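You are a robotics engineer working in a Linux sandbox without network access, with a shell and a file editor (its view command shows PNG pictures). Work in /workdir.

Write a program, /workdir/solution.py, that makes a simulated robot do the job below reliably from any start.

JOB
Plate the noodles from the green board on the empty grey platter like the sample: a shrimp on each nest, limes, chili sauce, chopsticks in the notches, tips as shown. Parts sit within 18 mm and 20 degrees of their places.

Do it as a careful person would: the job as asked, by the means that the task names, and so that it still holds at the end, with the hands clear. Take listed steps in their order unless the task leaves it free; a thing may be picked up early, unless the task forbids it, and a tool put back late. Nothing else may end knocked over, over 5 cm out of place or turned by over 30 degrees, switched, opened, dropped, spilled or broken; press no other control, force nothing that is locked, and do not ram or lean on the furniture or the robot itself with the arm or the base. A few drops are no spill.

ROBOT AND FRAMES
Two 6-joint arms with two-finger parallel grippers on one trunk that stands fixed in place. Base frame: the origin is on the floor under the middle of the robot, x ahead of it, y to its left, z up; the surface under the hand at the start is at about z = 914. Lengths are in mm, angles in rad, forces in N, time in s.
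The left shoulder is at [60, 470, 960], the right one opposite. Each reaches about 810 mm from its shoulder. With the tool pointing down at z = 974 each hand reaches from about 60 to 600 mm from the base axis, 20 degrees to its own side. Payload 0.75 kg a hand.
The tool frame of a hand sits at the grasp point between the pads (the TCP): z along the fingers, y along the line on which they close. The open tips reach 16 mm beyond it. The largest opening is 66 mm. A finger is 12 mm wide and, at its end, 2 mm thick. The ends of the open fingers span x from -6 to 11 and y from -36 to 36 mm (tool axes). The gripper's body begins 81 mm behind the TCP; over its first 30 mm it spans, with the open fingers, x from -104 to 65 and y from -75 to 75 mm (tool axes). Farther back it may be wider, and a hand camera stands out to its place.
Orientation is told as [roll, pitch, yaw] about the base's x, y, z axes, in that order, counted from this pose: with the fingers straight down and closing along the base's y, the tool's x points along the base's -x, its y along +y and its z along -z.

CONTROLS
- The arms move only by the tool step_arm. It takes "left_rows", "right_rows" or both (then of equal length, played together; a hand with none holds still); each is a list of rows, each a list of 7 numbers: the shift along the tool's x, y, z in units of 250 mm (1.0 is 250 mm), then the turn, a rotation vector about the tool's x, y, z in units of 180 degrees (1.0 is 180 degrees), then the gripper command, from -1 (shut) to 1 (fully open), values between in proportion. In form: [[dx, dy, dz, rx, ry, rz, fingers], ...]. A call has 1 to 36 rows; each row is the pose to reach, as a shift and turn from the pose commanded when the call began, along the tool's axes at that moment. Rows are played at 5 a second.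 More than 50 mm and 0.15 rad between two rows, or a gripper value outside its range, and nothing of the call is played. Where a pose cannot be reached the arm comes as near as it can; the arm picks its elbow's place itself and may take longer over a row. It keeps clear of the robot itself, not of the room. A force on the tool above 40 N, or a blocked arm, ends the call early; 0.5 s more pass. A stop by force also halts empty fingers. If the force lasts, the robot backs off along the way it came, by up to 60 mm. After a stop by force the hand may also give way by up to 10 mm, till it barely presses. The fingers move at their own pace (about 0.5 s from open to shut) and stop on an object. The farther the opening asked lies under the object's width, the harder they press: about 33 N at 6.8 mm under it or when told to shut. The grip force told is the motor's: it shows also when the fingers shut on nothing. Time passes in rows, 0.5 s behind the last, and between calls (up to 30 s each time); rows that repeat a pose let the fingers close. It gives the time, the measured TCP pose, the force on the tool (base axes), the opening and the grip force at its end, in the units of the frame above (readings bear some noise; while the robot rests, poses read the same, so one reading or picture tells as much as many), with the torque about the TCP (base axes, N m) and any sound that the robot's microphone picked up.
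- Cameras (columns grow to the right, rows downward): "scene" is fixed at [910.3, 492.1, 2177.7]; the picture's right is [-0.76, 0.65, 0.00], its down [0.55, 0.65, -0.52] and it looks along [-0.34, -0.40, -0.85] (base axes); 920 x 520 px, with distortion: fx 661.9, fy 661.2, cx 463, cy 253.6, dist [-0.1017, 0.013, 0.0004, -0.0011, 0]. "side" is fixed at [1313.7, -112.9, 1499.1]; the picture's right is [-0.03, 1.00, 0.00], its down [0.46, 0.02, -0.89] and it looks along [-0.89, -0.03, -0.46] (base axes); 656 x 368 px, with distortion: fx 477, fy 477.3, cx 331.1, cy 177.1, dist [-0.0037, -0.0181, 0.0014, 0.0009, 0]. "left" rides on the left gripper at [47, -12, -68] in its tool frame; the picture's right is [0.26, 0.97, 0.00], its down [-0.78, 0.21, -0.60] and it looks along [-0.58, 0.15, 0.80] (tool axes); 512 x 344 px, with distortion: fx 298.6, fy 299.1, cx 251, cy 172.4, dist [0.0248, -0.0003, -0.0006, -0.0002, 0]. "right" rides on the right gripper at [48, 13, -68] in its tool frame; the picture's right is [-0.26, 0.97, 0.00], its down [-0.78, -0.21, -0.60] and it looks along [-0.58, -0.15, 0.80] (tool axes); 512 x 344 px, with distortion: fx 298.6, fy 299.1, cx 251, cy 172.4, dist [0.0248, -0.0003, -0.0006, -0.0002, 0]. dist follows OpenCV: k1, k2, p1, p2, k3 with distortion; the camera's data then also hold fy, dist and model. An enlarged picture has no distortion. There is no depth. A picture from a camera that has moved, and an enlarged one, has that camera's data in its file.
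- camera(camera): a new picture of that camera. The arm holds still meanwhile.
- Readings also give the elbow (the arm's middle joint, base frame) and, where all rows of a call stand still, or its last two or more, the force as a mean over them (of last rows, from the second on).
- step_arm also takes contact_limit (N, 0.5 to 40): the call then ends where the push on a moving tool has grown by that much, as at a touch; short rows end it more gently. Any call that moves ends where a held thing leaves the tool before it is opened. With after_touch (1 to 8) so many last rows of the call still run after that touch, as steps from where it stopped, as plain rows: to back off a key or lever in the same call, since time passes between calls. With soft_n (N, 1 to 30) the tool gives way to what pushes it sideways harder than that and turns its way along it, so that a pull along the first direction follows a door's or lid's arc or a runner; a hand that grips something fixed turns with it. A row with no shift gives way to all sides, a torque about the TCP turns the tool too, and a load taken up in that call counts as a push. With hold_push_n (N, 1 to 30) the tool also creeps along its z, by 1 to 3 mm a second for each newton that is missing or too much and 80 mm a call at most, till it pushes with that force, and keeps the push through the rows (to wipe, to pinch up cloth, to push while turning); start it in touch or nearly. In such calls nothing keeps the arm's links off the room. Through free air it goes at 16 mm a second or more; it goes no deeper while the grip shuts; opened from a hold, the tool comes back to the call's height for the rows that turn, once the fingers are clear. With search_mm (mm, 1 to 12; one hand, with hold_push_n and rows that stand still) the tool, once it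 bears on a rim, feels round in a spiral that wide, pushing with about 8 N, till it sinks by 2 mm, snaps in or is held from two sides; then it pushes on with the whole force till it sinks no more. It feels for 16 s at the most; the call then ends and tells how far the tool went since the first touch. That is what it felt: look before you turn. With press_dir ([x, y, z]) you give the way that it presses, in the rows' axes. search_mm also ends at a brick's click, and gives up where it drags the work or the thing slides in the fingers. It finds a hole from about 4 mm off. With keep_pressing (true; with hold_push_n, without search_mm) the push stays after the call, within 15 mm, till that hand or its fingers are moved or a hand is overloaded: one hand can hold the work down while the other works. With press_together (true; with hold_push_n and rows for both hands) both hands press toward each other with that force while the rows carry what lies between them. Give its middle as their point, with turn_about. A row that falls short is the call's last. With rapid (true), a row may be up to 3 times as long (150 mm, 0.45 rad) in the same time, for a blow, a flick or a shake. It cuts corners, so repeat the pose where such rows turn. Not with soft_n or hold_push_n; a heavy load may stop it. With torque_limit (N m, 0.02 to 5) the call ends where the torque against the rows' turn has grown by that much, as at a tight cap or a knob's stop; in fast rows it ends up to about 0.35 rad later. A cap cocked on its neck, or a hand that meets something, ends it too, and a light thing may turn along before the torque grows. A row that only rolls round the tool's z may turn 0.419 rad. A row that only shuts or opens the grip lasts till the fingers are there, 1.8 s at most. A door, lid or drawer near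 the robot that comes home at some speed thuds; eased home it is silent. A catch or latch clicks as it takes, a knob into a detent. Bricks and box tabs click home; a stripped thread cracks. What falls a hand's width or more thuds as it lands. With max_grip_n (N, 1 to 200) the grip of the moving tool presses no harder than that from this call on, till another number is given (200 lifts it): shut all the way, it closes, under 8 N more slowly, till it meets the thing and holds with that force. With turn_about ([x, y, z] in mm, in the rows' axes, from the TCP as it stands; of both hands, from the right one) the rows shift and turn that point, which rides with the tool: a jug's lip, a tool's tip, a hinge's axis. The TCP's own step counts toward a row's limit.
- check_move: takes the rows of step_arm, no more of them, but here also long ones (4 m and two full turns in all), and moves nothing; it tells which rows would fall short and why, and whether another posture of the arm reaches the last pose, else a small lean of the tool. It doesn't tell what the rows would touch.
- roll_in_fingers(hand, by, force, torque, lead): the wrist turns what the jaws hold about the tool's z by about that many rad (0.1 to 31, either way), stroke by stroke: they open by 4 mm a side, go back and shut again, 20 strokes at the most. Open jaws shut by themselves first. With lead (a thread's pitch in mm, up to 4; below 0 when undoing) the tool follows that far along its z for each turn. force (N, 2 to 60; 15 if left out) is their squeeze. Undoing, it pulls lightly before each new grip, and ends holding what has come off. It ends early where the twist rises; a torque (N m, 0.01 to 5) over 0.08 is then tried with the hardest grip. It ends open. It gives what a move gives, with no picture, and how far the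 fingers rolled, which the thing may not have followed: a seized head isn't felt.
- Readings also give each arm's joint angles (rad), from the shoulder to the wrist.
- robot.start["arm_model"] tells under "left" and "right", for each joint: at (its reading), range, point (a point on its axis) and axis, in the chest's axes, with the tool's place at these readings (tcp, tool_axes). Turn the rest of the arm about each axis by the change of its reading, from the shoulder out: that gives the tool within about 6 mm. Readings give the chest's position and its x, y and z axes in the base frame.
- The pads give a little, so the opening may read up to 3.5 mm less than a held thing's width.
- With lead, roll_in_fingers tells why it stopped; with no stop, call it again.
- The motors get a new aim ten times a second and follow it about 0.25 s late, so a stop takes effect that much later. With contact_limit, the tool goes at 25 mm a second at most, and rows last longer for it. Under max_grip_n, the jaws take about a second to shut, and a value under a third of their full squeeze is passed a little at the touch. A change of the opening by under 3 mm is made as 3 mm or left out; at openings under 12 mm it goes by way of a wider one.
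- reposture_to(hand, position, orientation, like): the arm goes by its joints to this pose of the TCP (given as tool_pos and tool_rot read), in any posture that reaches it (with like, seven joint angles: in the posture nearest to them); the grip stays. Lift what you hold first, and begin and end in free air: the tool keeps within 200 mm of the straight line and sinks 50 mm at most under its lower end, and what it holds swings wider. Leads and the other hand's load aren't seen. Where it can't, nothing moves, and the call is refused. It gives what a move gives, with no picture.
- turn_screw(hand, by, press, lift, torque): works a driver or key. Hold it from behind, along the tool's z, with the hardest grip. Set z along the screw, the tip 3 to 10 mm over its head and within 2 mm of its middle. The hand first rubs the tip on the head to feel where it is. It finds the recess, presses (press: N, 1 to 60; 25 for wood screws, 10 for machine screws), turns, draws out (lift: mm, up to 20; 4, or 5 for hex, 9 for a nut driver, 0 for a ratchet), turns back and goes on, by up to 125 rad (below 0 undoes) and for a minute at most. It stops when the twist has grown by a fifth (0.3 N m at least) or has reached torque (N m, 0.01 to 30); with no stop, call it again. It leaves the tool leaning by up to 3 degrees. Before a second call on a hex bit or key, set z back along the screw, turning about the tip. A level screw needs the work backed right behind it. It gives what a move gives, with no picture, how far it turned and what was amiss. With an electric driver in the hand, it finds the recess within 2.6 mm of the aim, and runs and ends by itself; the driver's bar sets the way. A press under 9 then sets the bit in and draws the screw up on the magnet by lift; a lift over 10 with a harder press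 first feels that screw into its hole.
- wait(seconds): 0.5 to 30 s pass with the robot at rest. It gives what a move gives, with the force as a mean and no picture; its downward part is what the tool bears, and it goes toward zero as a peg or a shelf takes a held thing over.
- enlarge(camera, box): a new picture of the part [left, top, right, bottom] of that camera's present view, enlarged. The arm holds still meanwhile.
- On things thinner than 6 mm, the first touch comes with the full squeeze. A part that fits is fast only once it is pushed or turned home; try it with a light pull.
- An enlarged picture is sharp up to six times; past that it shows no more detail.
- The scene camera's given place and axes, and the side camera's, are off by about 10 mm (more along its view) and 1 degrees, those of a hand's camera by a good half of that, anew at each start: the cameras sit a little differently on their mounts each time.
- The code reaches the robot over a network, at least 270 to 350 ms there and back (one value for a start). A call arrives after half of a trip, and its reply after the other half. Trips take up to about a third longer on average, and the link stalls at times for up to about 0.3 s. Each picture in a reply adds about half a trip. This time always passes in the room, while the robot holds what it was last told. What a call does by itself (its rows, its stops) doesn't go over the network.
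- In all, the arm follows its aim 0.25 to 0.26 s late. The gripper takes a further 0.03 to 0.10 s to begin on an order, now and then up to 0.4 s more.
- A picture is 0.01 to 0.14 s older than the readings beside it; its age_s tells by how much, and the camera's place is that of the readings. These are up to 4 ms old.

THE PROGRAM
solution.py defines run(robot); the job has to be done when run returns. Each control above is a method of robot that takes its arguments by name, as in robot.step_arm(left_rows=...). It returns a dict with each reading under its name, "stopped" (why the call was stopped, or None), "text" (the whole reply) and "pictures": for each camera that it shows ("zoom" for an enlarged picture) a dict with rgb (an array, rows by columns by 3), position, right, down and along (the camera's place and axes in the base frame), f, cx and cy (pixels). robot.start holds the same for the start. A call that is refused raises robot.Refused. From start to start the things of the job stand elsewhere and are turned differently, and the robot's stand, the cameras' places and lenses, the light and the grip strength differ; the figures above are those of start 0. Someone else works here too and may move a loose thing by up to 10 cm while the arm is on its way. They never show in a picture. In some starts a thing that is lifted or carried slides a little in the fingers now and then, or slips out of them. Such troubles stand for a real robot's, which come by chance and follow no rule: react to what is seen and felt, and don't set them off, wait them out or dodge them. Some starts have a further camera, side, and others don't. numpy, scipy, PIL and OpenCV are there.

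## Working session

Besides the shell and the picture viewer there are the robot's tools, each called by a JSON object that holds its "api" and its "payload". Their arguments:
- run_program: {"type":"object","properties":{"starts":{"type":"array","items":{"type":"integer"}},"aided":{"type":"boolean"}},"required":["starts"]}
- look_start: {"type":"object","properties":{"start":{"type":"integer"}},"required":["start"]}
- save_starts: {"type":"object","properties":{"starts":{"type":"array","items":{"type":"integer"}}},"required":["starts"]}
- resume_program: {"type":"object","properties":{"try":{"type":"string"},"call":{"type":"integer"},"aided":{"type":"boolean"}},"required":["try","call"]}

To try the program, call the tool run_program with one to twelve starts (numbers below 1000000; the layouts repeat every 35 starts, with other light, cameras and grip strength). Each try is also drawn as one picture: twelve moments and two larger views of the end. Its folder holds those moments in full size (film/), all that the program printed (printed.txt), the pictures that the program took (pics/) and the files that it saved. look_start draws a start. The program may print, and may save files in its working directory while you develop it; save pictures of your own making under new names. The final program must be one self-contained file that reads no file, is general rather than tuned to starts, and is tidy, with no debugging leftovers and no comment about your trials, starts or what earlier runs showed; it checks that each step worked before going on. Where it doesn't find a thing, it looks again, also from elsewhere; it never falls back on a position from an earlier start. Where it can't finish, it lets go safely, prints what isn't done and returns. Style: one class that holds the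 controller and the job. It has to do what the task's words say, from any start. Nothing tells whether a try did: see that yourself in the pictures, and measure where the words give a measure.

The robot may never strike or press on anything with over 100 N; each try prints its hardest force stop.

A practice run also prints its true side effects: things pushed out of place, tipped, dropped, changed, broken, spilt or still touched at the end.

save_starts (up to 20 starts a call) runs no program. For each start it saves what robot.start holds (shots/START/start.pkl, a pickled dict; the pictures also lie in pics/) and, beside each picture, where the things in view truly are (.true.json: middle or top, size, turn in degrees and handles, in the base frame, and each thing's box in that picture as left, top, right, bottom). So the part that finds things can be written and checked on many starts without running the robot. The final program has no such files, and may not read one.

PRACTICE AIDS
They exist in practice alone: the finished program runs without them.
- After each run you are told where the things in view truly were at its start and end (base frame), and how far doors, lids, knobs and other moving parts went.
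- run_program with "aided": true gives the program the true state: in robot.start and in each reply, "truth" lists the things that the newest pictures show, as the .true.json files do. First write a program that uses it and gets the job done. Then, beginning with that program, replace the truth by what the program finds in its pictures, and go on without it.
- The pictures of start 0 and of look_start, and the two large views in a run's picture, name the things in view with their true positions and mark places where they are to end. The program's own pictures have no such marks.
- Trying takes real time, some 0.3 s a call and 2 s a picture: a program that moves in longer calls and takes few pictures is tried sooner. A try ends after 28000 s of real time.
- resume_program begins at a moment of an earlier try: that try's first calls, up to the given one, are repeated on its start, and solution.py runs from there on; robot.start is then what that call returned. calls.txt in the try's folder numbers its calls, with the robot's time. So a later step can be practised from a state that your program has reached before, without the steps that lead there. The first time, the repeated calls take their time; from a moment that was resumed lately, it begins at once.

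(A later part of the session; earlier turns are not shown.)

```bash
cd /workdir; cat src/b_see.py
```

```text
# The calibration is one vector. Each entry: its prior deviations.
CALIBRATION = {
    'scene': (12, 12, 20, 0.018, 0.018, 0.018),
    'platter': (25, 25, 0.08), 'board': (25, 25, 0.08),
    **{(hand, 'joints'): (0.012, 0.004, 0.005, 0.045, 0.035, 0.05) for hand in SIDE},
    **{(hand, 'base'): (5, 4, 1) for hand in SIDE},
    **{(hand, 'tool'): (0.8, 0.5, 0.5) for hand in SIDE},
    **{(hand, 'eye'): (4, 4, 7, 0.006, 0.006, 0.006) for hand in SIDE},
    **{(camera, 'shake'): (0.4, 0.4, 0.4, 0.002, 0.002, 0.002) for camera in ('scene', *SIDE)},
}
SLOT = {name: slice(end - len(CALIBRATION[name]), end)
        for name, end in zip(CALIBRATION, np.cumsum([len(entry) for entry in CALIBRATION.values()]))}
RELAY_COST, SHOVE_COST = 2.0, 7.0
IN_HAND_NOISE = (2.5, 3, 2, 0.25, 0.14, 0.25)  # a smaller slide of a held part, in the tool's axes, is hardly believed


class Plater:
    """The controller and the job."""

    def __init__(self, robot):
        self.robot, self.readings, self.rng = robot, robot.start, np.random.default_rng(0)
        self.spread = np.diag(np.concatenate(list(CALIBRATION.values())) ** 2.0)
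        self.state = np.zeros(len(self.spread))
        self.whites = {camera: [] for camera in ('scene', *SIDE)}
        self.mount = {hand: inverse(self.read_tool(hand)) @ camera_pose(robot.start['pictures'][hand]) for hand in SIDE}
        self.scene_mount = camera_pose(robot.start['pictures']['scene'])
        self.aim = {hand: joints_of(hand, self.read_tool(hand)) for hand in SIDE}
        self.grip, self.aim_spread = dict.fromkeys(SIDE, 1.0), dict.fromkeys(SIDE, AIM_SPREAD)
        self.things, self.held, self.failed_grips, self.tries = [], None, [], dict.fromkeys(KINDS, 0)
        self.grip_costs, self.relays = {kind: grips.costs for kind, grips in GRIPS.items()}, 0
        self.front_edge, self.notch_vote = (0, 0, 230), 0.0
        self.map_ground()

    # -------------------------------------------------------------------------------------- where things are

    def read_tool(self, hand):
        axes = Rotation.from_euler('xyz', self.readings[hand + '_tool_rot']).as_matrix() @ DOWN
        return pose(axes, self.readings[hand + '_tool_pos'])

    def true_tool(self, hand, joints, state):
        tool = tool_of(hand, joints + state[..., SLOT[hand, 'joints']]) @ self.flange(hand, state)
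        return shifted(tool, state[..., SLOT[hand, 'base']])

    @staticmethod
    def flange(hand, state):
        return pose(position=state[..., SLOT[hand, 'tool']]) @ twist(state[..., SLOT[hand, 'shake']])

    def tool(self, hand):
        """Where the tool truly is."""
        return self.true_tool(hand, joints_of(hand, self.read_tool(hand)), self.state)

    def joints_for(self, hand, tool):
        """The joint readings at which the tool is truly at this pose."""
        tool = shifted(tool, -self.state[SLOT[hand, 'base']]) @ inverse(self.flange(hand, self.state))
        return joints_of(hand, tool) - self.state[SLOT[hand, 'joints']]

    def eye(self, hand, state):
        return self.mount[hand] @ twist(state[..., SLOT[hand, 'eye']])

    def camera(self, view, state):
        if view.name == 'scene':
            return view.told @ twist(state[..., SLOT['scene']] + state[..., SLOT['scene', 'shake']])
        joints = joints_of(view.name, view.told @ inverse(self.mount[view.name]))
        return self.true_tool(view.name, joints, state) @ self.eye(view.name, state)

    def tray(self, name, state=None):
        place = (self.state if state is None else state)[..., SLOT[name]]
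        return pose(about(Z, place[..., 2]), place * (1, 1, 0) + COUNTER * Z)

    def nearest_tray(self, thing):
        return min(TRAYS, key=lambda name: (np.abs((inverse(self.tray(name)) @ thing.pose)[:2, 3]) - np.array(TRAY_SIZE[name]) / 2).max())

    def forget(self, name, value=0.0):
        slot = SLOT[name]
        self.state[slot], self.spread[slot], self.spread[:, slot] = value, 0, 0
        self.spread[slot, slot] = np.diag(np.square(CALIBRATION[name]))

    def map_ground(self):
        self.ground = np.full(MAP_SIZE[::-1], COUNTER, np.float32)
        for name, heights in RELIEFS.items():
            back = 2 * (inverse(self.tray(name)) @ pose(position=np.append(MAP_ORIGIN, 0)))[:2, [0, 1, 3]]
            back[:, 2] += np.array(heights.shape[::-1]) // 2
            laid = cv2.warpAffine(heights, back, MAP_SIZE, flags=cv2.INTER_NEAREST | cv2.WARP_INVERSE_MAP)
            self.ground = np.maximum(self.ground, COUNTER + laid)
        x, y = np.meshgrid(*(np.arange(size, dtype=np.float32) + origin for size, origin in zip(MAP_SIZE, MAP_ORIGIN)))
        inland = x - np.polyval(self.front_edge, y)
        beside = transform(self.tray('platter'), TRAYS['platter'].pieces[0])[:, 1].min() - y
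        self.room = np.minimum.reduce([inland, COUNTER_DEPTH - inland, 15 - beside]).astype(np.float32)
        heights = np.maximum(self.ground, COUNTER + np.interp(beside, *SAMPLE_PROFILE)).astype(np.float32)
        self.wider_ground = {margin: grown(heights, margin) for margin in (2, 6, 14)}
        self.wider_ground[14][inland > COUNTER_DEPTH + 20] = COUNTER + STOVE_TOP

    def others(self, thing):
        return [other for other in self.things if other is not thing]

    def knows(self, thing):
        return any(other is thing for other in self.things)

    def missing(self):
        known = [thing.kind for thing in self.things + [self.held] * bool(self.held)]
        return [name for name, kind in KINDS.items() if known.count(name) < kind.count]

    def support(self, kind):
        """The height map that a part of this kind can lie on."""
        return with_things(self.ground, [thing for thing in self.things if kind == 'shrimp' and thing.kind == 'nest'])

    # -------------------------------------------------------------------------------------- seeing

    def picture(self, camera, points=None):
        """A new view; of the scene camera enlarged so that it just shows these points."""
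        if points is None:
            picture = self.robot.camera(camera=camera)['pictures'][camera]
        else:
            lens = self.robot.start['pictures'][camera]
            seen = transform(inverse(self.scene_mount @ twist(self.state[SLOT['scene']])), points)
            flat = seen[:, :2] / seen[:, 2:]
            pixels = flat * (1 + lens['dist'][0] * (flat ** 2).sum(1, keepdims=True)) * lens['f'] + (lens['cx'], lens['cy'])
            whole = np.array(lens['rgb'].shape[1::-1])
            size = whole * np.clip((np.ptp(pixels, axis=0) / whole).max(), 1 / 6, 1)
            corner = np.clip((pixels.min(0) + pixels.max(0) - size) / 2, 0, whole - size)
            picture = self.robot.enlarge(camera=camera, box=[int(v) for v in (*corner, *(corner + size))])['pictures']['zoom']
        view = develop(picture, self.whites[camera])
        view.name = camera
        self.whites[camera].append(view.white)
        self.forget((camera, 'shake'))
        view.pose, view.frame = self.camera(view, self.state), view.hidden
        if camera in SIDE:
            view.opening = self.readings[camera + '_gripper_width']
            self.hide_fingers(view)
        return view

    def finger_sights(self, view):
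        dark = np.clip(-4 * view.colour[..., 2] - 1.4, view.chance['robot'], 1)
        return [Record(view=view, shape=shape, evidence=dark, hidden=view.frame, spacing=1,
                       place=lambda state, y=side * view.opening / 2: inverse(self.eye(view.name, state)) @ pose(position=y * Y))
                for side, shape in FINGERS.items()]

    def hide_fingers(self, view):
        view.hidden = view.frame | (cv2.dilate(view.black.view(np.uint8), np.ones((7, 7), np.uint8)) > 0)
        for sight in self.finger_sights(view):
            view.hidden |= silhouette(view, sight.shape, sight.place(self.state), 4)

    def fit_fingers(self, hand, views):
        """Find the place of a hand's camera on the hand, from the best of several first guesses."""
        fits = []
        for view in views:
            view.hidden = view.frame
        sights = [sight for view in views[::2] for sight in self.finger_sights(view)]
        for guess in grid((-8, 0, 8), (-4, 4), (-9, 9)):
            self.forget((hand, 'eye'), np.append(guess, (0, 0, 0)))
            state, spread = fit_outlines(sights, self.state, self.spread, (12, 10, 8, 6, 4, 3, 2, 1, 0.7))
            fits.append((np.nan_to_num([sight.share for sight in sights]).mean(), state, spread))
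        share, self.state, self.spread = max(fits, key=lambda fit: fit[0])
        self.fits = fits
        for view in views:
            self.hide_fingers(view)
        return share > 0.75

    def find_tray(self, view, name):
        """Find a tray anew, as a rectangle of its colour and size. The sample's platter shows less of the colour."""
        chance, spots = from_above(view, view.chance[name] * ~view.hidden, COUNTER + 12, 4)
        chance[spots[..., 0] < 250] = 0
        old, offsets = self.state[SLOT[name]].copy(), grid(*[np.arange(-240, 241, 4)] * 2)[:, ::-1]
        near = np.linalg.norm(spots - old[:2], axis=-1) < 150 if old.any() else spots[..., 0] < 620
        found = []
        for angle in old[2] + np.radians(np.arange(-90, 90, 2)):
            out = (np.abs(offsets @ about(Z, angle)[:2, :2]) - np.array(TRAY_SIZE[name]) / 2).max(1).reshape(121, 121)
            inside, border, ring = out < 0, (out < 0) & (out > -20), (out > 4) & (out < 24)
            template = (inside / inside.sum() + border / border.sum()) / 2 - ring / ring.sum()
            score = cv2.filter2D(chance, -1, template, borderType=cv2.BORDER_CONSTANT)[near]
            found.append((score.max(), (*spots[near][score.argmax()], angle)))
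        score, place = max(found)
        self.score = score
        if score > 0.35:
            riders = [thing for thing in self.things if self.nearest_tray(thing) == name]
            before = self.tray(name)
            self.forget(name, place)
            for thing in riders:
                thing.pose = self.tray(name) @ inverse(before) @ thing.pose
            self.map_ground()
        return score > 0.35

    def find_front_edge(self, view):
        """Find the gentle curve along which the bright counter begins."""
        curves, y = grid(np.arange(4) * 1e-4, np.arange(-0.21, 0.13, 0.015), np.arange(210, 350, 3)), np.arange(-300, 550, 20)
        points = np.stack(np.broadcast_arrays(curves @ np.vander(y, 3).T, y, COUNTER), -1)
        bright = np.clip(1.3 + 4 * view.colour[..., 2], 0, 1)
        inside, outside = (lookup(bright, project(view, transform(inverse(view.pose), points + step * X))) for step in (4, -4))
        self.front_edge = curves[(inside - outside).mean(1).argmax()]
        self.map_ground()

    def cover(self, view, things, margin=3):
        hidden = view.hidden.copy()
        for thing in things:
            hidden |= silhouette(view, KINDS[thing.kind].shape, inverse(view.pose) @ thing.pose, margin)
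        return hidden

    def screen(self, view, frame):
        """The pixels in which a tray may hide the foot of a thing that lies behind it, at this pose."""
        middle, hidden = frame[:3, 3], np.zeros_like(view.hidden)
        levels = height_at(self.ground, middle + np.outer((0, 10, 20, 25), unit((view.pose[:3, 3] - middle) * (1, 1, 0))))
        for name, shape in TRAYS.items() if levels[0] == COUNTER < levels.max() else ():
            hidden |= silhouette(view, shape, inverse(view.pose) @ self.tray(name)) & (view.chance[name] > 0.3)
        return hidden

    def tray_sights(self, view):
        """The platter is seen by the top of its rim, the board together with its dark sides."""
        hidden = self.cover(view, self.things + [self.held] * bool(self.held))
        evidence = {name: np.exp(-((view.colour[..., :2] - np.float32(SURFACES[name][:2])) ** 2).sum(-1) / 0.013)
                    for name in TRAYS}
        evidence['board'] = np.clip(-5 * view.colour[..., 2] - 1.75, evidence['board'], 1)
        return [Record(name=name, view=view, shape=shape, hidden=hidden, spacing=4, evidence=evidence[name],
                       place=lambda state, name=name: inverse(self.camera(view, state)) @ self.tray(name, state))
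                for name, shape in TRAYS.items()]

    def fit_trays(self, views, reaches):
        """Refine the calibration on the trays' outlines. Gives the sights that do not match."""
        sights = [sight for view in views for sight in self.tray_sights(view)]
        state, spread = fit_outlines(sights, self.state, self.spread, reaches)
        wrong = [sight for sight in sights if sight.share < 0.4]
        self.sights = sights
        if wrong:
            state, spread = fit_outlines([sight for sight in sights if sight.share >= 0.4], self.state, self.spread, reaches)
        for thing in self.things:
            nearest = self.nearest_tray(thing)
            thing.pose = self.tray(nearest, state) @ inverse(self.tray(nearest)) @ thing.pose
        self.state, self.spread = state, spread
        for view in views:
            view.pose = self.camera(view, state)
        self.map_ground()
        return wrong

    def orient_board(self, view):
        """Turn the board's frame so that its rests lie under the red chopsticks."""
        strip = grid(np.arange(-130, 20, 2), np.arange(-105, -40), (REST_TOP + 4,))
        placed = inverse(view.pose) @ self.tray('board')
        here, opposite = (lookup(view.chance['red'], project(view, transform(placed, strip * (k, k, 1)))).sum() for k in (1, -1))
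        if opposite > here:
            self.state[SLOT['board']][2] += np.pi
            self.map_ground()

    def weigh_notches(self, view):
        """Add to the vote on which end of the platter has the notches: there the rim's brightness varies."""
        rims = np.array([grid(end * np.arange(96, 147), side * np.array([80.5, 82, 83.5]), (17,))
                         for end in (1, -1) for side in (1, -1)])
        pixels = project(view, transform(inverse(view.pose) @ self.tray('platter'), rims))
        if not lookup(self.cover(view, self.things).view(np.uint8), pixels, cv2.INTER_NEAREST).any():
            light = lookup(view.colour, pixels)[..., 2].reshape(2, 2, -1, 3)
            variation = np.abs(light[:, :, 3:] - light[:, :, :-3]).mean((1, 2, 3))
            self.notch_vote += np.log(variation[0] / variation[1])

    def quality(self, view, thing, hidden):
        """The share of a thing that is in view, and how well that share matches (1 is best)."""
        placed = inverse(view.pose) @ thing.pose
        evidence = evidence_for(view, thing.kind, hidden)
        match, area = agreement(view, thing.kind, evidence, placed)
        evidence[~hidden] = NEUTRAL + 1
        visible = agreement(view, thing.kind, evidence, placed)[0]
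        return visible / area, match / max(visible, 1e-6) / (1 - NEUTRAL)

    def seat(self, thing):
        """Lay a thing level on its support where it cannot be leaning, or hardly is. Gives whether it lies level."""
        shape, heights = KINDS[thing.kind].shape, self.support(thing.kind)
        level = levelled(shape, thing.pose, heights)
        even = np.ptp(height_at(heights, transform(level, shape.skin * (1.1, 1.1, 1)))) < 1
        offset = np.abs((transform(level, shape.skin) - transform(thing.pose, shape.skin))[:, 2]).max()
        if offset < (12 if even else 4):
            thing.pose = level
        return thing.pose is level

    def polish(self, view, thing, hidden):
        """Fit a thing's outline, and rate how well the thing then explains the picture."""
        level = thing is not self.held and self.seat(thing)
        kind, placed = KINDS[thing.kind], inverse(view.pose) @ thing.pose
        evidence = np.minimum(evidence_for(view, thing.kind, view.frame).max(-1), 1)
        sight = Record(view=view, shape=kind.shape, evidence=evidence, hidden=hidden, spacing=2,
                       place=lambda step: placed @ twist(step))
        doubt = kind.doubt * ((1, 1, 0.2, 0.2, 0.2, 1) if level else (1, 1, 0.3, 0.6, 0.6, 1) if thing is self.held else 1)
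        step = fit_outlines([sight], np.zeros(6), np.diag(doubt ** 2), (3, 3, 2, 2, 1.5, 1.2))[0]
        if sight.share > 0.35:
            thing.pose = thing.pose @ twist(step)
            if level:
                self.seat(thing)
        thing.edge, (thing.visible, thing.match) = np.nan_to_num(sight.share), self.quality(view, thing, hidden)
        thing.score = thing.visible * (thing.match + thing.edge - 0.9) + 0.1 * seated(thing.kind, thing.pose)
        return thing

    def locate(self, view, kind, starts, hidden):
        """The part that explains the picture best, near these poses or, for a lime that fits badly, rolled over."""
        best = self.best_fit(view, kind, starts, hidden)
        if kind == 'lime' and best.edge < 0.7 and best.match > 0.3:
            other = self.best_fit(view, kind, pose(LIME_POSTURES.reshape(-1, 3, 3), best.pose[:3, 3]), hidden)
            best = other if other.score > best.score + 0.15 else best
        return best

    def best_fit(self, view, kind, starts, hidden):
        """The part that explains the picture best, of those that lie stable near these poses."""
        shape, evidence, heights, back = KINDS[kind].shape, evidence_for(view, kind, hidden), self.support(kind), inverse(view.pose)
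        area, fits = agreement(view, kind, evidence, back @ starts)[1].mean() * (1 - NEUTRAL), []

        def judge(poses):
            poses = lowered(shape, poses, heights)
            steady = seated(kind, poses) - wobble(shape, poses, heights)
            return poses, agreement(view, kind, evidence, back @ poses)[0] / area + 0.1 * steady
        untilted = climb(judge, starts, KINDS[kind].play * (1, 1, 1, 0, 0, 1), 9, self.rng)
        for found in (*untilted[:2], *climb(judge, starts, KINDS[kind].play, 11, self.rng)[:3]):
            if kind == 'lime':
                found = min(found, found @ LIME_FLIP, key=lean)
            if kind == 'stick':
                slid = found @ pose(position=np.outer(np.arange(-30, 31), Y))
                drift = np.linalg.norm(slid[:, None, :3, 3] - starts[:, :3, 3], axis=-1).min(1)
                found = slid[(agreement(view, kind, evidence, back @ slid)[0] / area - 0.002 * drift).argmax()]
            fits.append(self.polish(view, Record(kind=kind, pose=found), hidden))
            fits[-1].score -= 0.1 * wobble(shape, lowered(shape, fits[-1].pose, heights), heights)
        return max(fits, key=lambda fit: fit.score)

    def in_front(self, view, thing):
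        distance = [np.linalg.norm(other.pose[:3, 3] - view.pose[:3, 3]) - 2 * other.pose[2, 3]
                    for other in (thing, *self.things)]
        nearer = [other for other, d in zip(self.things, distance[1:]) if d < distance[0] and other is not thing]
        return nearer + [self.held] * bool(self.held)

    def track(self, view, thing, focus):
        """Drop a thing that is gone, and follow one that has clearly moved or is in focus."""
        hidden, before = self.cover(view, self.in_front(view, thing)) | self.screen(view, thing.pose), thing.pose
        (visible, match), distance = self.quality(view, thing, hidden), np.linalg.norm(before[:3, 3] - view.pose[:3, 3])
        if visible < (0.12 if focus else 0.3) or not focus and self.quality(view, thing, view.frame)[0] < 0.97:
            return
        best = self.polish(view, Record(kind=thing.kind, pose=before), hidden)
        if best.edge < 0.8 or best.match < 0.85 or lean(best.pose) > 0.05 or thing.kind == 'stick':
            starts = shifted(before, self.rng.normal(0, 4, (4, 3)) * (1, 1, 0)) if thing.kind == 'lime' else before[None]
            found = self.locate(view, thing.kind, starts, hidden)
            best = found if found.score > best.score + 0.03 else best
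        old, new = project(view, transform(inverse(view.pose) @ np.array([before, best.pose]), KINDS[thing.kind].shape.skin))
        thing.match, thing.edge = best.match, best.edge
        if best.match < (0.25 if thing.kind == 'nest' else 0.5) or focus and best.edge < 0.5:
            if match < 0.1 or not focus:
                self.things = self.others(thing)
        elif focus or np.linalg.norm(new - old, axis=1).max() * distance / view.f > 3.5:
            thing.pose = best.pose
        if thing.kind == 'shrimp' and np.linalg.norm(difference(before, best.pose)[3:]) < 0.15:
            surer = before if focus and best.edge < 0.8 else best.pose  # its turn shows best from afar
            thing.pose = pose(surer[:3, :3], thing.pose[:3, 3])

    def detect(self, view, least):
        """Look for the parts that are not known yet. Colour and outline together have to match at least this well."""
        for name in self.missing():
            hidden = self.cover(view, [thing for thing in self.things if (name, thing.kind) != ('shrimp', 'nest')], 1)
            for starts in islice(self.guesses(view, name, hidden), KINDS[name].count + 2):
                thing = self.locate(view, name, starts, hidden | self.screen(view, starts[0]))
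                if thing.visible > 0.5 and thing.match > 0.6 and thing.edge > 0.25 and thing.match + thing.edge > least:
                    hidden = hidden | self.cover(view, [thing], 1)
                    if self.quality(view, thing, view.hidden)[0] > 0.95:
                        self.things.append(thing)
                if name not in self.missing():
                    break

    def guesses(self, view, name, hidden):
        """For each likely place of a part, as seen from above, yield starting poses."""
        kind, heights = KINDS[name], self.support(name)[::2, ::2]
        evidence = evidence_for(view, name, hidden)[..., 0] * ~hidden
        if name == 'shrimp':
            evidence += view.chance['red'] * ~hidden
        elif name != 'stick':
            evidence = evidence_for(view, name, hidden).max(-1) * ~hidden
        above, spots = from_above(view, evidence, heights + kind.half, 2)
        above[self.room[::2, ::2] < 8] = 0
        above[np.linalg.norm(spots - view.pose[:2, 3], axis=-1) > view.f / 0.6] = 0
        angles, size = np.linspace(0, 2 * np.pi, 90 if name == 'stick' else 1, endpoint=False), 57 if name == 'stick' else 16
        response, angle_at = np.zeros((2, *above.shape))
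        for angle in angles:
            points = kind.shape.points[kind.shape.parts == 0] if name == 'stick' else kind.shape.points
            template = np.zeros((2 * size + 1,) * 2, np.float32)
            hull = cv2.convexHull(np.round((points @ about(Z, angle).T)[:, :2] / 2 + size).astype(np.int32))
            cv2.fillConvexPoly(template, hull, 1)
            fit = cv2.filter2D(above, -1, template / template.sum(), borderType=cv2.BORDER_CONSTANT)
            response, angle_at = np.maximum(fit, response), np.where(fit > response, angle, angle_at)
        while response.max() > 0.3:
            at = np.unravel_index(response.argmax(), response.shape)
            spot, angle = np.append(spots[at], heights[at] + kind.half), angle_at[at]
            local = (spots - spots[at]) @ about(Z, angle)[:2, :2]
            response[np.linalg.norm(local / ((12, 130) if name == 'stick' else 36), axis=-1) < 1] = 0
            if name == 'stick':
                sight = (view.pose[:3, 3] - spot) / (view.pose[2, 3] - spot[2])
                yield np.array([pose(about(Z, angle + back * np.pi), spot - 50 * back * about(Z, angle)[:, 1] + rise * sight)
                                for back, rise in product((0, 1), (0, 7, 14))])
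            else:
                yield pose(about(Z, np.linspace(0, 2 * np.pi, 2 if kind.round else 8, endpoint=False)), spot)

    def misplaced_trays(self, view):
        """Refine the calibration on a view. Gives the names of the trays that it does not show in their places."""
        for name in TRAYS:
            self.spread[SLOT[name], SLOT[name]] += np.diag(np.square([0.4, 0.4, 0.002]))
        return [sight.name for sight in self.fit_trays([view], (4, 3, 2, 1.5))]
```

```bash
cd /workdir; cat src/c_plan.py src/d_move.py
```

```text
    # -------------------------------------------------------------------------------------- planning

    def obstacles(self, things):
        """Height maps of the trays and these things: with a tight margin, with an easy one, and for travel."""
        return Record(**{name: with_things(self.wider_ground[margin], things, margin) + np.float32(FLOOR_GAP)
                         for name, margin in (('tight', 2), ('easy', 6), ('far', 14))})

    def strain(self, hand, tools, openings, widths, obstacles):
        """The cost of tool poses: infinite out of reach or in collision, else low where upright and roomy."""
        joints = self.joints_for(hand, tools)
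        possible = ((joints > JOINT_RANGE[0]) & (joints < JOINT_RANGE[1])).all(-1) & (lean(tools) > np.pi - 1)
        costs, tools, joints = np.full(possible.shape, np.inf), tools[possible], joints[possible]
        if len(tools):
            openings, widths = (np.broadcast_to(values, possible.shape)[possible] for values in (openings, widths))
            fingers = np.concatenate([fingers_at(tools, openings), fingers_at(tools, widths, FINGER_POINTS[:6])], 1)
            tight, easy, body, far = ((points[..., 2] - height_at(heights, points)).min(-1) for points, heights in (
                (fingers, obstacles.tight), (fingers, obstacles.easy),
                (transform(tools, BODY_POINTS), obstacles.easy), (transform(tools, BODY_POINTS), obstacles.far)))
            cost = ((np.pi - lean(tools)) / 0.6) ** 2 + 4 * np.maximum(0.8 - joints[:, 2], 0) + (joints[:, 5] / 5) ** 2
            costs[possible] = np.where((tight > 0) & (body > 5), cost + (easy < 0) + (far < 15), np.inf)
        return costs

    def holds(self, hand, kind, placed, turns, obstacles, which=slice(None)):
        """For a part at these poses, each grip's cost and tool pose, with the best of the turns."""
        grips = GRIPS[kind]
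        tools = (placed[..., None, :, :] @ turns.poses)[..., None, :, :] @ grips.tools[which]
        costs = self.strain(hand, tools, grips.openings[which], grips.widths[which], obstacles) + turns.costs[:, None]
        return costs.min(-2), np.take_along_axis(tools, costs.argmin(-2)[..., None, :, None, None], -4)[..., 0, :, :, :]

    def pick_costs(self, hand, thing):
        grips = GRIPS[thing.kind]
        costs, tools = self.holds(hand, thing.kind, thing.pose, AS_IT_LIES[thing.kind], self.obstacles(self.others(thing)))
        for failed in self.failed_grips:
            costs = costs + np.exp(-((difference(failed, tools) / np.repeat((25, 0.25), 3)) ** 2).sum(-1))
        if thing.kind == 'lime':  # tips that are meant to slide on the ground must neither miss it nor meet a step
            wide, narrow = (fingers_at(tools, gap, FINGER_POINTS[:6]) for gap in (grips.openings, grips.widths - 4))
            wide = wide[..., 2] - height_at(-grown(-self.ground, 2), wide)
            narrow = narrow[..., 2] - height_at(self.ground, narrow)
            uneven = (lean(thing.pose) > 0.1) | (wide.min(-1) > 3) | ((wide > 7) & (narrow < 2.5)).any(-1)
            costs = costs + 2 * SHOVE_COST * (uneven & (grips.heights > 0))
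        return costs + self.grip_costs[thing.kind], tools

    def put_costs(self, hand, kind, goal, things):
        return self.holds(hand, kind, goal, LEEWAY[kind], self.obstacles(things))[0]

    def free_spots(self, kind, others):
        """Poses between the arms at which a part can be set down for a while, and their costs."""
        shape, spots = KINDS[kind].shape, grid(np.arange(300, 561, 15), np.arange(-210, 211, 15), (0,))
        distance = np.max([np.linalg.norm((spots - shoulder(hand))[:, :2], axis=1) for hand in SIDE], 0)
        angles = np.radians([0] if KINDS[kind].round else range(0, 360, 20))
        poses, base = pose(about(Z, angles), spots[:, None]), shape.points[shape.normals[:, 2] < -0.5]
        feet = transform(poses, base[::len(base) // 30])
        level = height_at(self.wider_ground[6], feet).max(-1)
        margin, least = (14, 0.99) if kind == 'lime' else (6, 0.75)
        borne = (height_at(-grown(-self.ground, margin), feet) == level[..., None]).mean(-1)
        free = height_at(with_things(np.zeros_like(self.ground), others, 20), feet).max(-1) == 0
        poses[..., 2, 3] = level - shape.skin[:, 2].min()
        room = height_at(self.room, feet).min(-1)
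        costs = 4 * (1 - borne) + 0.6 * (level == COUNTER) + np.maximum(60 - room, 0) / 20
        costs = np.where(free & (borne > least) & (room > (15 if kind == 'stick' else 35)), costs, np.inf)
        order, chosen = np.argsort(costs.min(1) + distance / 30), []
        for k in order[np.isfinite(costs.min(1)[order])]:
            if len(chosen) < 16 and all(np.linalg.norm(spots[k] - spots[other]) > 25 for other in chosen):
                chosen.append(k)
        usable = np.isfinite(costs[chosen])
        return poses[chosen][usable], costs[chosen][usable]

    def by_spots(self, hand, kind, costs, spots, obstacles):
        """For each spot, the least cost of a move between it and the pose that these grip costs are for."""
        costs = np.where((GRIPS[kind].heights > FLOOR_GAP) | (kind == 'lime'), costs, np.inf)
        order = np.argsort(costs)
        firsts = np.sort(np.unique(GRIPS[kind].families[order], return_index=True)[1])
        which = order[firsts][np.isfinite(costs[order[firsts]])][:30]
        if not len(which) or not len(spots):
            return np.full(len(spots), np.inf)
        return (self.holds(hand, kind, spots, FOR_A_WHILE[kind], obstacles, which)[0] + costs[which]).min(-1)

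    def route(self, thing, goal):
        """The best next move toward a goal: straight there, or to a free spot from which another grip gets there."""
        kind, others = thing.kind, self.others(thing)
        picks = {hand: self.pick_costs(hand, thing)[0] for hand in SIDE}
        puts = {hand: self.put_costs(hand, kind, goal, others) for hand in SIDE}
        moves = [Record(cost=(picks[hand] + puts[hand]).min(), hand=hand, goal=goal) for hand in SIDE]
        relay_cost = RELAY_COST * (1 + self.relays)
        if min(move.cost for move in moves) > relay_cost:
            obstacles = self.obstacles(others)
            spots, costs = self.free_spots(kind, others)
            costs = costs + np.min([self.by_spots(hand, kind, puts[hand] + self.grip_costs[kind], spots, obstacles)
                                    for hand in SIDE], 0)
            for hand in SIDE if len(spots) else ():
                total = costs + self.by_spots(hand, kind, picks[hand], spots, obstacles)
                moves.append(Record(cost=total.min() + relay_cost, hand=hand, goal=spots[total.argmin()]))
        move = min(moves, key=lambda move: move.cost)
        move.thing, move.final, move.path = thing, move.goal is goal, None
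        best_pick, best_put = (min(costs.min() for costs in table.values()) for table in (picks, puts))
        if kind in ('lime', 'shrimp') and np.isfinite(best_put) and (np.isinf(move.cost) or best_pick > SHOVE_COST):
            shove = self.plan_shove(thing)
            if shove and (np.isinf(move.cost) or shove.cost < best_pick):
                return shove
        return move

    def plan_shove(self, thing):
        """A push with the inside of a finger that takes a thing onto level, open ground, and never up a step. Or None."""
        middle, others = thing.pose[:3, 3], self.others(thing)
        skin, obstacles = KINDS[thing.kind].shape.skin @ thing.pose[:3, :3].T, self.obstacles(others)
        crowd, level, moves = with_things(self.ground, others, 5), height_at(self.ground, middle + skin).max(), []
        tilts, flips = np.radians(grid(TILTS[::2], (0, 180))).T
        for angle, length in product(np.radians(range(0, 360, 15)), (15, 25, 35, 45, 60)):
            way = about(Z, angle) @ Y
            end, swept = middle + length * way, middle + skin + np.linspace(8, length, 8)[:, None, None] * way
            uneven = [np.ptp(height_at(crowd, end + scale * skin)) > 1 for scale in (1.15, 1.5, 1.9)]
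            room = height_at(self.room, end[None])[0]
            if uneven[0] or room < 30 or height_at(crowd, swept).max() > level:
                continue
            back, front = (skin @ way).min(), (skin @ way).max()
            opening = min(front - back + 14, OPEN)
            steps = np.linspace((front + back) / 2, back + length + opening / 2, 10)
            axes = about(Z, angle) @ about(Y, tilts) @ DOWN @ about(Z, flips)
            tools = pose(axes[:, None], middle + np.outer(steps, way)) @ pose(position=-TIP)
            fingers = fingers_at(tools, opening)
            tools = shifted(tools, ((height_at(self.wider_ground[6], fingers) - fingers[..., 2]).max(-1) + 2.5)[..., None] * Z)
            height = height_at(self.ground, end[None])[0] + KINDS[thing.kind].half
            too_high = ((tools @ pose(position=TIP))[..., 2, 3] > np.linspace(middle[2], height, 10) + 3.5).any(-1)
            jams = height > middle[2] and lean(thing.pose) > 0.44
            tumbles = height < middle[2] - 8.5
            remote = min(np.linalg.norm((end - shoulder(hand))[:2]) for hand in SIDE)
            cost = SHOVE_COST + abs(length - 25) / 40 + 0.6 * sum(uneven) + max(remote - 560, 0) / 25 + max(60 - room, 0) / 15
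            for hand in SIDE:
                costs = self.strain(hand, tools, opening, opening, obstacles).max(-1) + 6 * (jams or tumbles) + 8 * too_high
                moves.append(Record(cost=cost + costs.min(), hand=hand, thing=thing, path=tools[costs.argmin()], opening=opening))
        return min((move for move in moves if np.isfinite(move.cost)), key=lambda move: move.cost, default=None)

    def choose_grip(self, move, near=None):
        """The best grip for a move, if possible close to a tool pose that was chosen before. None if it is a bad one."""
        thing = move.thing
        costs, tools = self.pick_costs(move.hand, thing)
        costs = costs + self.put_costs(move.hand, thing.kind, move.goal, self.others(thing))
        if near is not None:
            costs = costs + np.minimum(2 * np.linalg.norm(difference(near, tools)[:, 3:], axis=1), 1)
        k, grips = costs.argmin(), GRIPS[thing.kind]
        return Record(tool=tools[k], width=grips.widths[k], opening=grips.openings[k]) if costs[k] < move.cost + 5 else None

    def places(self):
        """The sample's places on the empty platter (the farthest a little nearer), each with the thing that fills it."""
        places = []
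        for kind, x, y, degrees in SAMPLE:
            ideal = self.tray('platter') @ pose(about(Z, np.radians(degrees)), (x, y, 0))
            inward = min(((shoulder(hand) - ideal[:3, 3]) * (1, 1, 0) for hand in SIDE), key=np.linalg.norm)
            nearer = 0 if kind == 'stick' else np.clip((np.linalg.norm(inward) - 630) / 6, 0, 9)
            place = Record(kind=kind, ideal=ideal, pose=shifted(ideal, nearer * unit(inward)), ready=True)
            if kind == 'shrimp':
                nest = next(other.thing for other in places if np.linalg.norm((other.pose - place.pose)[:2, 3]) < 5)
                place.ready = nest is not None
                place.pose[:2, 3] = nest.pose[:2, 3] if nest else place.pose[:2, 3]
            place.pose = lowered(KINDS[kind].shape, place.pose, self.support(kind) if place.ready else self.ground + 30)
            place.thing = next((thing for thing in self.things if self.fills(thing, place)), None)
            places.append(place)
        return places

    @staticmethod
    def fills(thing, place):
        if thing.kind != place.kind or not place.ready:
            return False
        offset = inverse(place.pose) @ thing.pose
        if thing.kind == 'stick':
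            ends = transform(offset, np.outer((-1, 1), 82 * Y))
            return np.abs(ends[:, 0]).max() < 4 and offset[1, 1] > 0 and abs(offset[1, 3]) < 11
        turned = 0 if KINDS[thing.kind].round else abs(heading(offset))
        return (np.linalg.norm(offset[:3, 3]) < 11 and np.linalg.norm((thing.pose - place.ideal)[:2, 3]) < 15
                and turned < np.radians(15) and lean(offset) < 0.3)

    def ease(self, place, things):
        return min((self.put_costs(hand, place.kind, place.pose, things) + GRIPS[place.kind].costs).min() for hand in SIDE)

    def next_move(self, places):
        """Follow the task's order, but put off a part that keeps failing or would be badly in the way of a later one."""
        done = [place.thing for place in places if place.thing]
        empty = [place for place in places if not place.thing]
        costs = [self.ease(place, done) for place in empty]
        kinds = sorted(KINDS, key=lambda name: self.tries[name] // (7 * KINDS[name].count))
        queue = [place for _, place in sorted(zip(costs, empty), key=lambda pair: (kinds.index(pair[1].kind), -pair[0]))]
        for strict in (True, False):
            for place in queue:
                added = [place] + [other for other in empty if not other.ready and
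                                   np.linalg.norm((other.pose - place.pose)[:2, 3]) < 5]
                if not place.ready or strict and any(
                        self.ease(other, done + added) > cost + 2.5 for other, cost in zip(empty, costs)
                        if 5 < np.linalg.norm((other.pose - place.pose)[:2, 3]) < 170):
                    continue
                loose = [thing for thing in self.things if thing.kind == place.kind and not any(thing is t for t in done)]
                moves = [self.route(thing, place.pose) for thing in loose if self.is_free(place, thing)]
                move = min(moves, key=lambda move: move.cost, default=None)
                if move and np.isfinite(move.cost):
                    return move
        return None

    def is_free(self, place, thing):
        """Whether nothing but this thing lies on a place."""
        points = transform(place.pose, KINDS[place.kind].shape.skin)
        heights = with_things(np.zeros_like(self.ground), self.others(thing))
        return (height_at(heights, points) < points[:, 2] + 4).all()

    # -------------------------------------------------------------------------------------- moving

    def within_reach(self, hand, tools):
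        """The poses, drawn toward the shoulder as far as the arm's length and the wrist's bend ask."""
        for _ in range(15):
            wrist = wrist_of(hand, tools) - self.state[SLOT[hand, 'base']]
            too_far = np.linalg.norm(wrist[..., :2], axis=-1) - np.sqrt(STRETCH ** 2 - wrist[..., 2] ** 2)
            too_bent = self.joints_for(hand, tools)[..., 4] - (JOINT_STOPS[1, 4] - 0.04)
            pull = np.where(too_far > 0.1, too_far, np.maximum(110 * too_bent, 0))
            if pull.max() < 0.1:
                break
            tools = shifted(tools, -pull[..., None] * unit(wrist * (1, 1, 0)))
        return tools

    def play(self, hand, aims, **limits):
        """Command these joint angles, one in each row. Gives whether all were played."""
        for first in range(0, len(aims), 36):
            steps = difference(tool_of(hand, self.aim[hand]), tool_of(hand, np.array(aims[first:first + 36])))
            rows = np.c_[steps / np.repeat((250, np.pi), 3), np.full(len(steps), self.grip[hand])]
            try:
                self.readings = self.robot.step_arm(**{hand + '_rows': rows.tolist()}, **limits)
            except self.robot.Refused:
                return False
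            self.aim[hand] = aims[first + len(steps) - 1]
            if self.readings['stopped'] or 'out of reach' in self.readings['text']:
                self.aim[hand], self.aim_spread[hand] = joints_of(hand, self.read_tool(hand)), AIM_SPREAD
                return False
        return True

    def move(self, hand, waypoints, pace, touching=False):
        """Lead the tool on straight lines through true poses, at a pace in mm a row. Gives whether it was not stopped.

        Each joint's aim is set ahead by its sag and its friction. What is left of an error corrects the next
        aims, unless the move is meant to end in a touch.
        """
        path, aims = [], [self.aim[hand]]
        for start, end in zip([self.tool(hand), *waypoints], waypoints):
            step = difference(start, end)
            count = int(max(np.linalg.norm(step[:3]) / pace, np.linalg.norm(step[3:]) / min(pace / 200, 0.13))) + 1
            path.extend(start @ twist(np.outer(np.arange(1, count + 1) / count, step)))
        joints = before = joints_of(hand, self.read_tool(hand))
        lead = self.aim[hand] + slack(hand, joints)[0] - joints
        way = np.unwrap([joints, *self.joints_for(hand, self.within_reach(hand, np.array(path)))], axis=0)
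        for wanted in way[1:].clip(*JOINT_STOPS):
            sag, band = slack(hand, wanted)
            moving = np.abs(wanted - joints) > 4e-4
            lead = np.where(moving, np.sign(wanted - joints) * band, np.clip(lead, -band, band))
            joints = np.where(moving, wanted, joints)
            aims.extend(in_rows(hand, aims[-1], joints - sag + lead))
        if not self.play(hand, aims[1:]):
            return False
        if not touching:
            self.learn_aim(hand, joints_of(hand, self.read_tool(hand)) - joints, joints != before)
        return True

    def learn_aim(self, hand, error, driven):
        """Rows count from a commanded pose that is not told. Estimate it from the joints' errors (a Kalman step)."""
        def corrected(step):
            return joints_of(hand, MIDDLE @ twist(step) @ inverse(MIDDLE) @ tool_of(hand, self.aim[hand]))
        slopes = (corrected(1e-5 * np.eye(6)) - corrected(np.zeros(6))).T / 1e-5
        spread, noise = self.aim_spread[hand] + AIM_DRIFT, np.diag(np.where(driven, 1, 25) * JOINT_SCATTER ** 2)
        total = slopes @ spread @ slopes.T + noise
        total += noise * max(error @ np.linalg.solve(total, error) / 12 - 1, 0)
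        gain = spread @ slopes.T @ np.linalg.inv(total)
        self.aim[hand], self.aim_spread[hand] = corrected(gain @ error), spread - gain @ slopes @ spread

    def miss(self, hand, target):
        """How far the tool is from a target."""
        return np.linalg.norm(self.tool(hand)[:3, 3] - self.within_reach(hand, target)[:3, 3])

    def settle(self, hand, target, pace):
        """Go to the target and correct what is left of an error. Gives whether the tool got there."""
        for attempt in range(3):
            if not self.move(hand, [target], pace) or self.miss(hand, target) > 8:
                return False
            if self.miss(hand, target) < 1.5:
                break
        return self.miss(hand, target) < 3.5

    def upward_push(self, hand):
        """The push from below on the tool as the shoulder feels it: of all joints, it shows the least friction."""
        arm = (self.tool(hand)[:3, 3] - shoulder(hand)) / 1000
        moment = np.cross(arm, self.readings[hand + '_contact_force']) + self.readings[hand + '_ft_torque']
        return np.cross(Z, moment) @ arm / (arm[:2] @ arm[:2])

    def touch_down(self, hand, target):
        """Go on a little past the target, until the floor is felt. Gives whether the tool was not stopped."""
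        for depth in range(1, 8):
            if not self.move(hand, [shifted(target, -depth * Z)], 3, touching=True):
                return False
            if self.upward_push(hand) > 3.5:
                break
        return True

    def set_fingers(self, hand, opening, **limits):
        self.grip[hand] = 2 * opening / OPEN - 1
        self.play(hand, [self.aim[hand]] * 2, **limits)
        return self.readings[hand + '_gripper_width']

    def headroom(self, hand, tools, heights):
        """How far the hand and its load are above the height map at these poses."""
        opening = max(self.readings[hand + '_gripper_width'], (self.grip[hand] + 1) * OPEN / 2)
        points = [fingers_at(tools, opening), transform(tools, BODY_POINTS)]
        if self.held:
            points.append(transform(tools @ self.held.in_hand, KINDS[self.held.kind].shape.skin))
        points = np.concatenate(points, -2)
        return (points[..., 2] - height_at(heights, points)).min(-1)

    def travel(self, hand, target, pace=36):
        """Rise as far as things on the way ask, swing over by the joints with the load level, and come down.

        Gives whether the tool got there.
        """
        heights = self.obstacles(self.things).far
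        for attempt in range(3):
            start = self.tool(hand)
            ends = joints_of(hand, np.array([start, self.within_reach(hand, target)]))
            swing = np.linalg.norm(target[:3, 3] - start[:3, 3]) / pace + np.abs(ends[1] - ends[0]).max() / 0.2
            arc = tool_of(hand, np.linspace(*ends, int(swing) + 2))
            for _ in range(3 if self.held else 0):
                ups = (arc @ self.held.in_hand)[:, :3, 2]
                arc[:, :3, :3] = turn(np.cross(ups, unit(np.linspace(ups[0], ups[-1], len(arc))))) @ arc[:, :3, :3]
            for _ in range(2):
                arc = self.within_reach(hand, arc)
                needed = arc[:, 2, 3] + np.maximum(12 - self.headroom(hand, arc, heights), 0)
                arc[:, 2, 3] = (needed - 0.4 * np.linalg.norm(arc[:, None, :2, 3] - arc[:, :2, 3], axis=-1)).max(1)
            easy_start = shifted(start, min(8, arc[0, 2, 3] - start[2, 3]) * Z)
            easy_end = shifted(target, min(10, arc[-1, 2, 3] - target[2, 3]) * Z)
            if self.move(hand, [easy_start, *arc, easy_end, target], pace) and self.miss(hand, target) < 7:
                return True
            if self.held and not self.still_holds(hand):
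                break
        return False

    def pinches(self, hand, thing):
        """Whether the fingers are still as far apart as the thing keeps them."""
        return self.readings[hand + '_gripper_width'] > max(0.6 * thing.width, thing.shut + 2)

    def still_holds(self, hand):
        self.set_fingers(hand, self.held.shut)
        return self.pinches(hand, self.held)

    def park(self, hand):
        """Take an empty hand out of the scene camera's view and out of the other arm's way."""
        target = pose(about(Z, -0.9 * SIDE[hand]) @ DOWN, (250, -700 * SIDE[hand], 1140))
        if self.miss(hand, target) > 40:
            self.travel(hand, target, 42)
```

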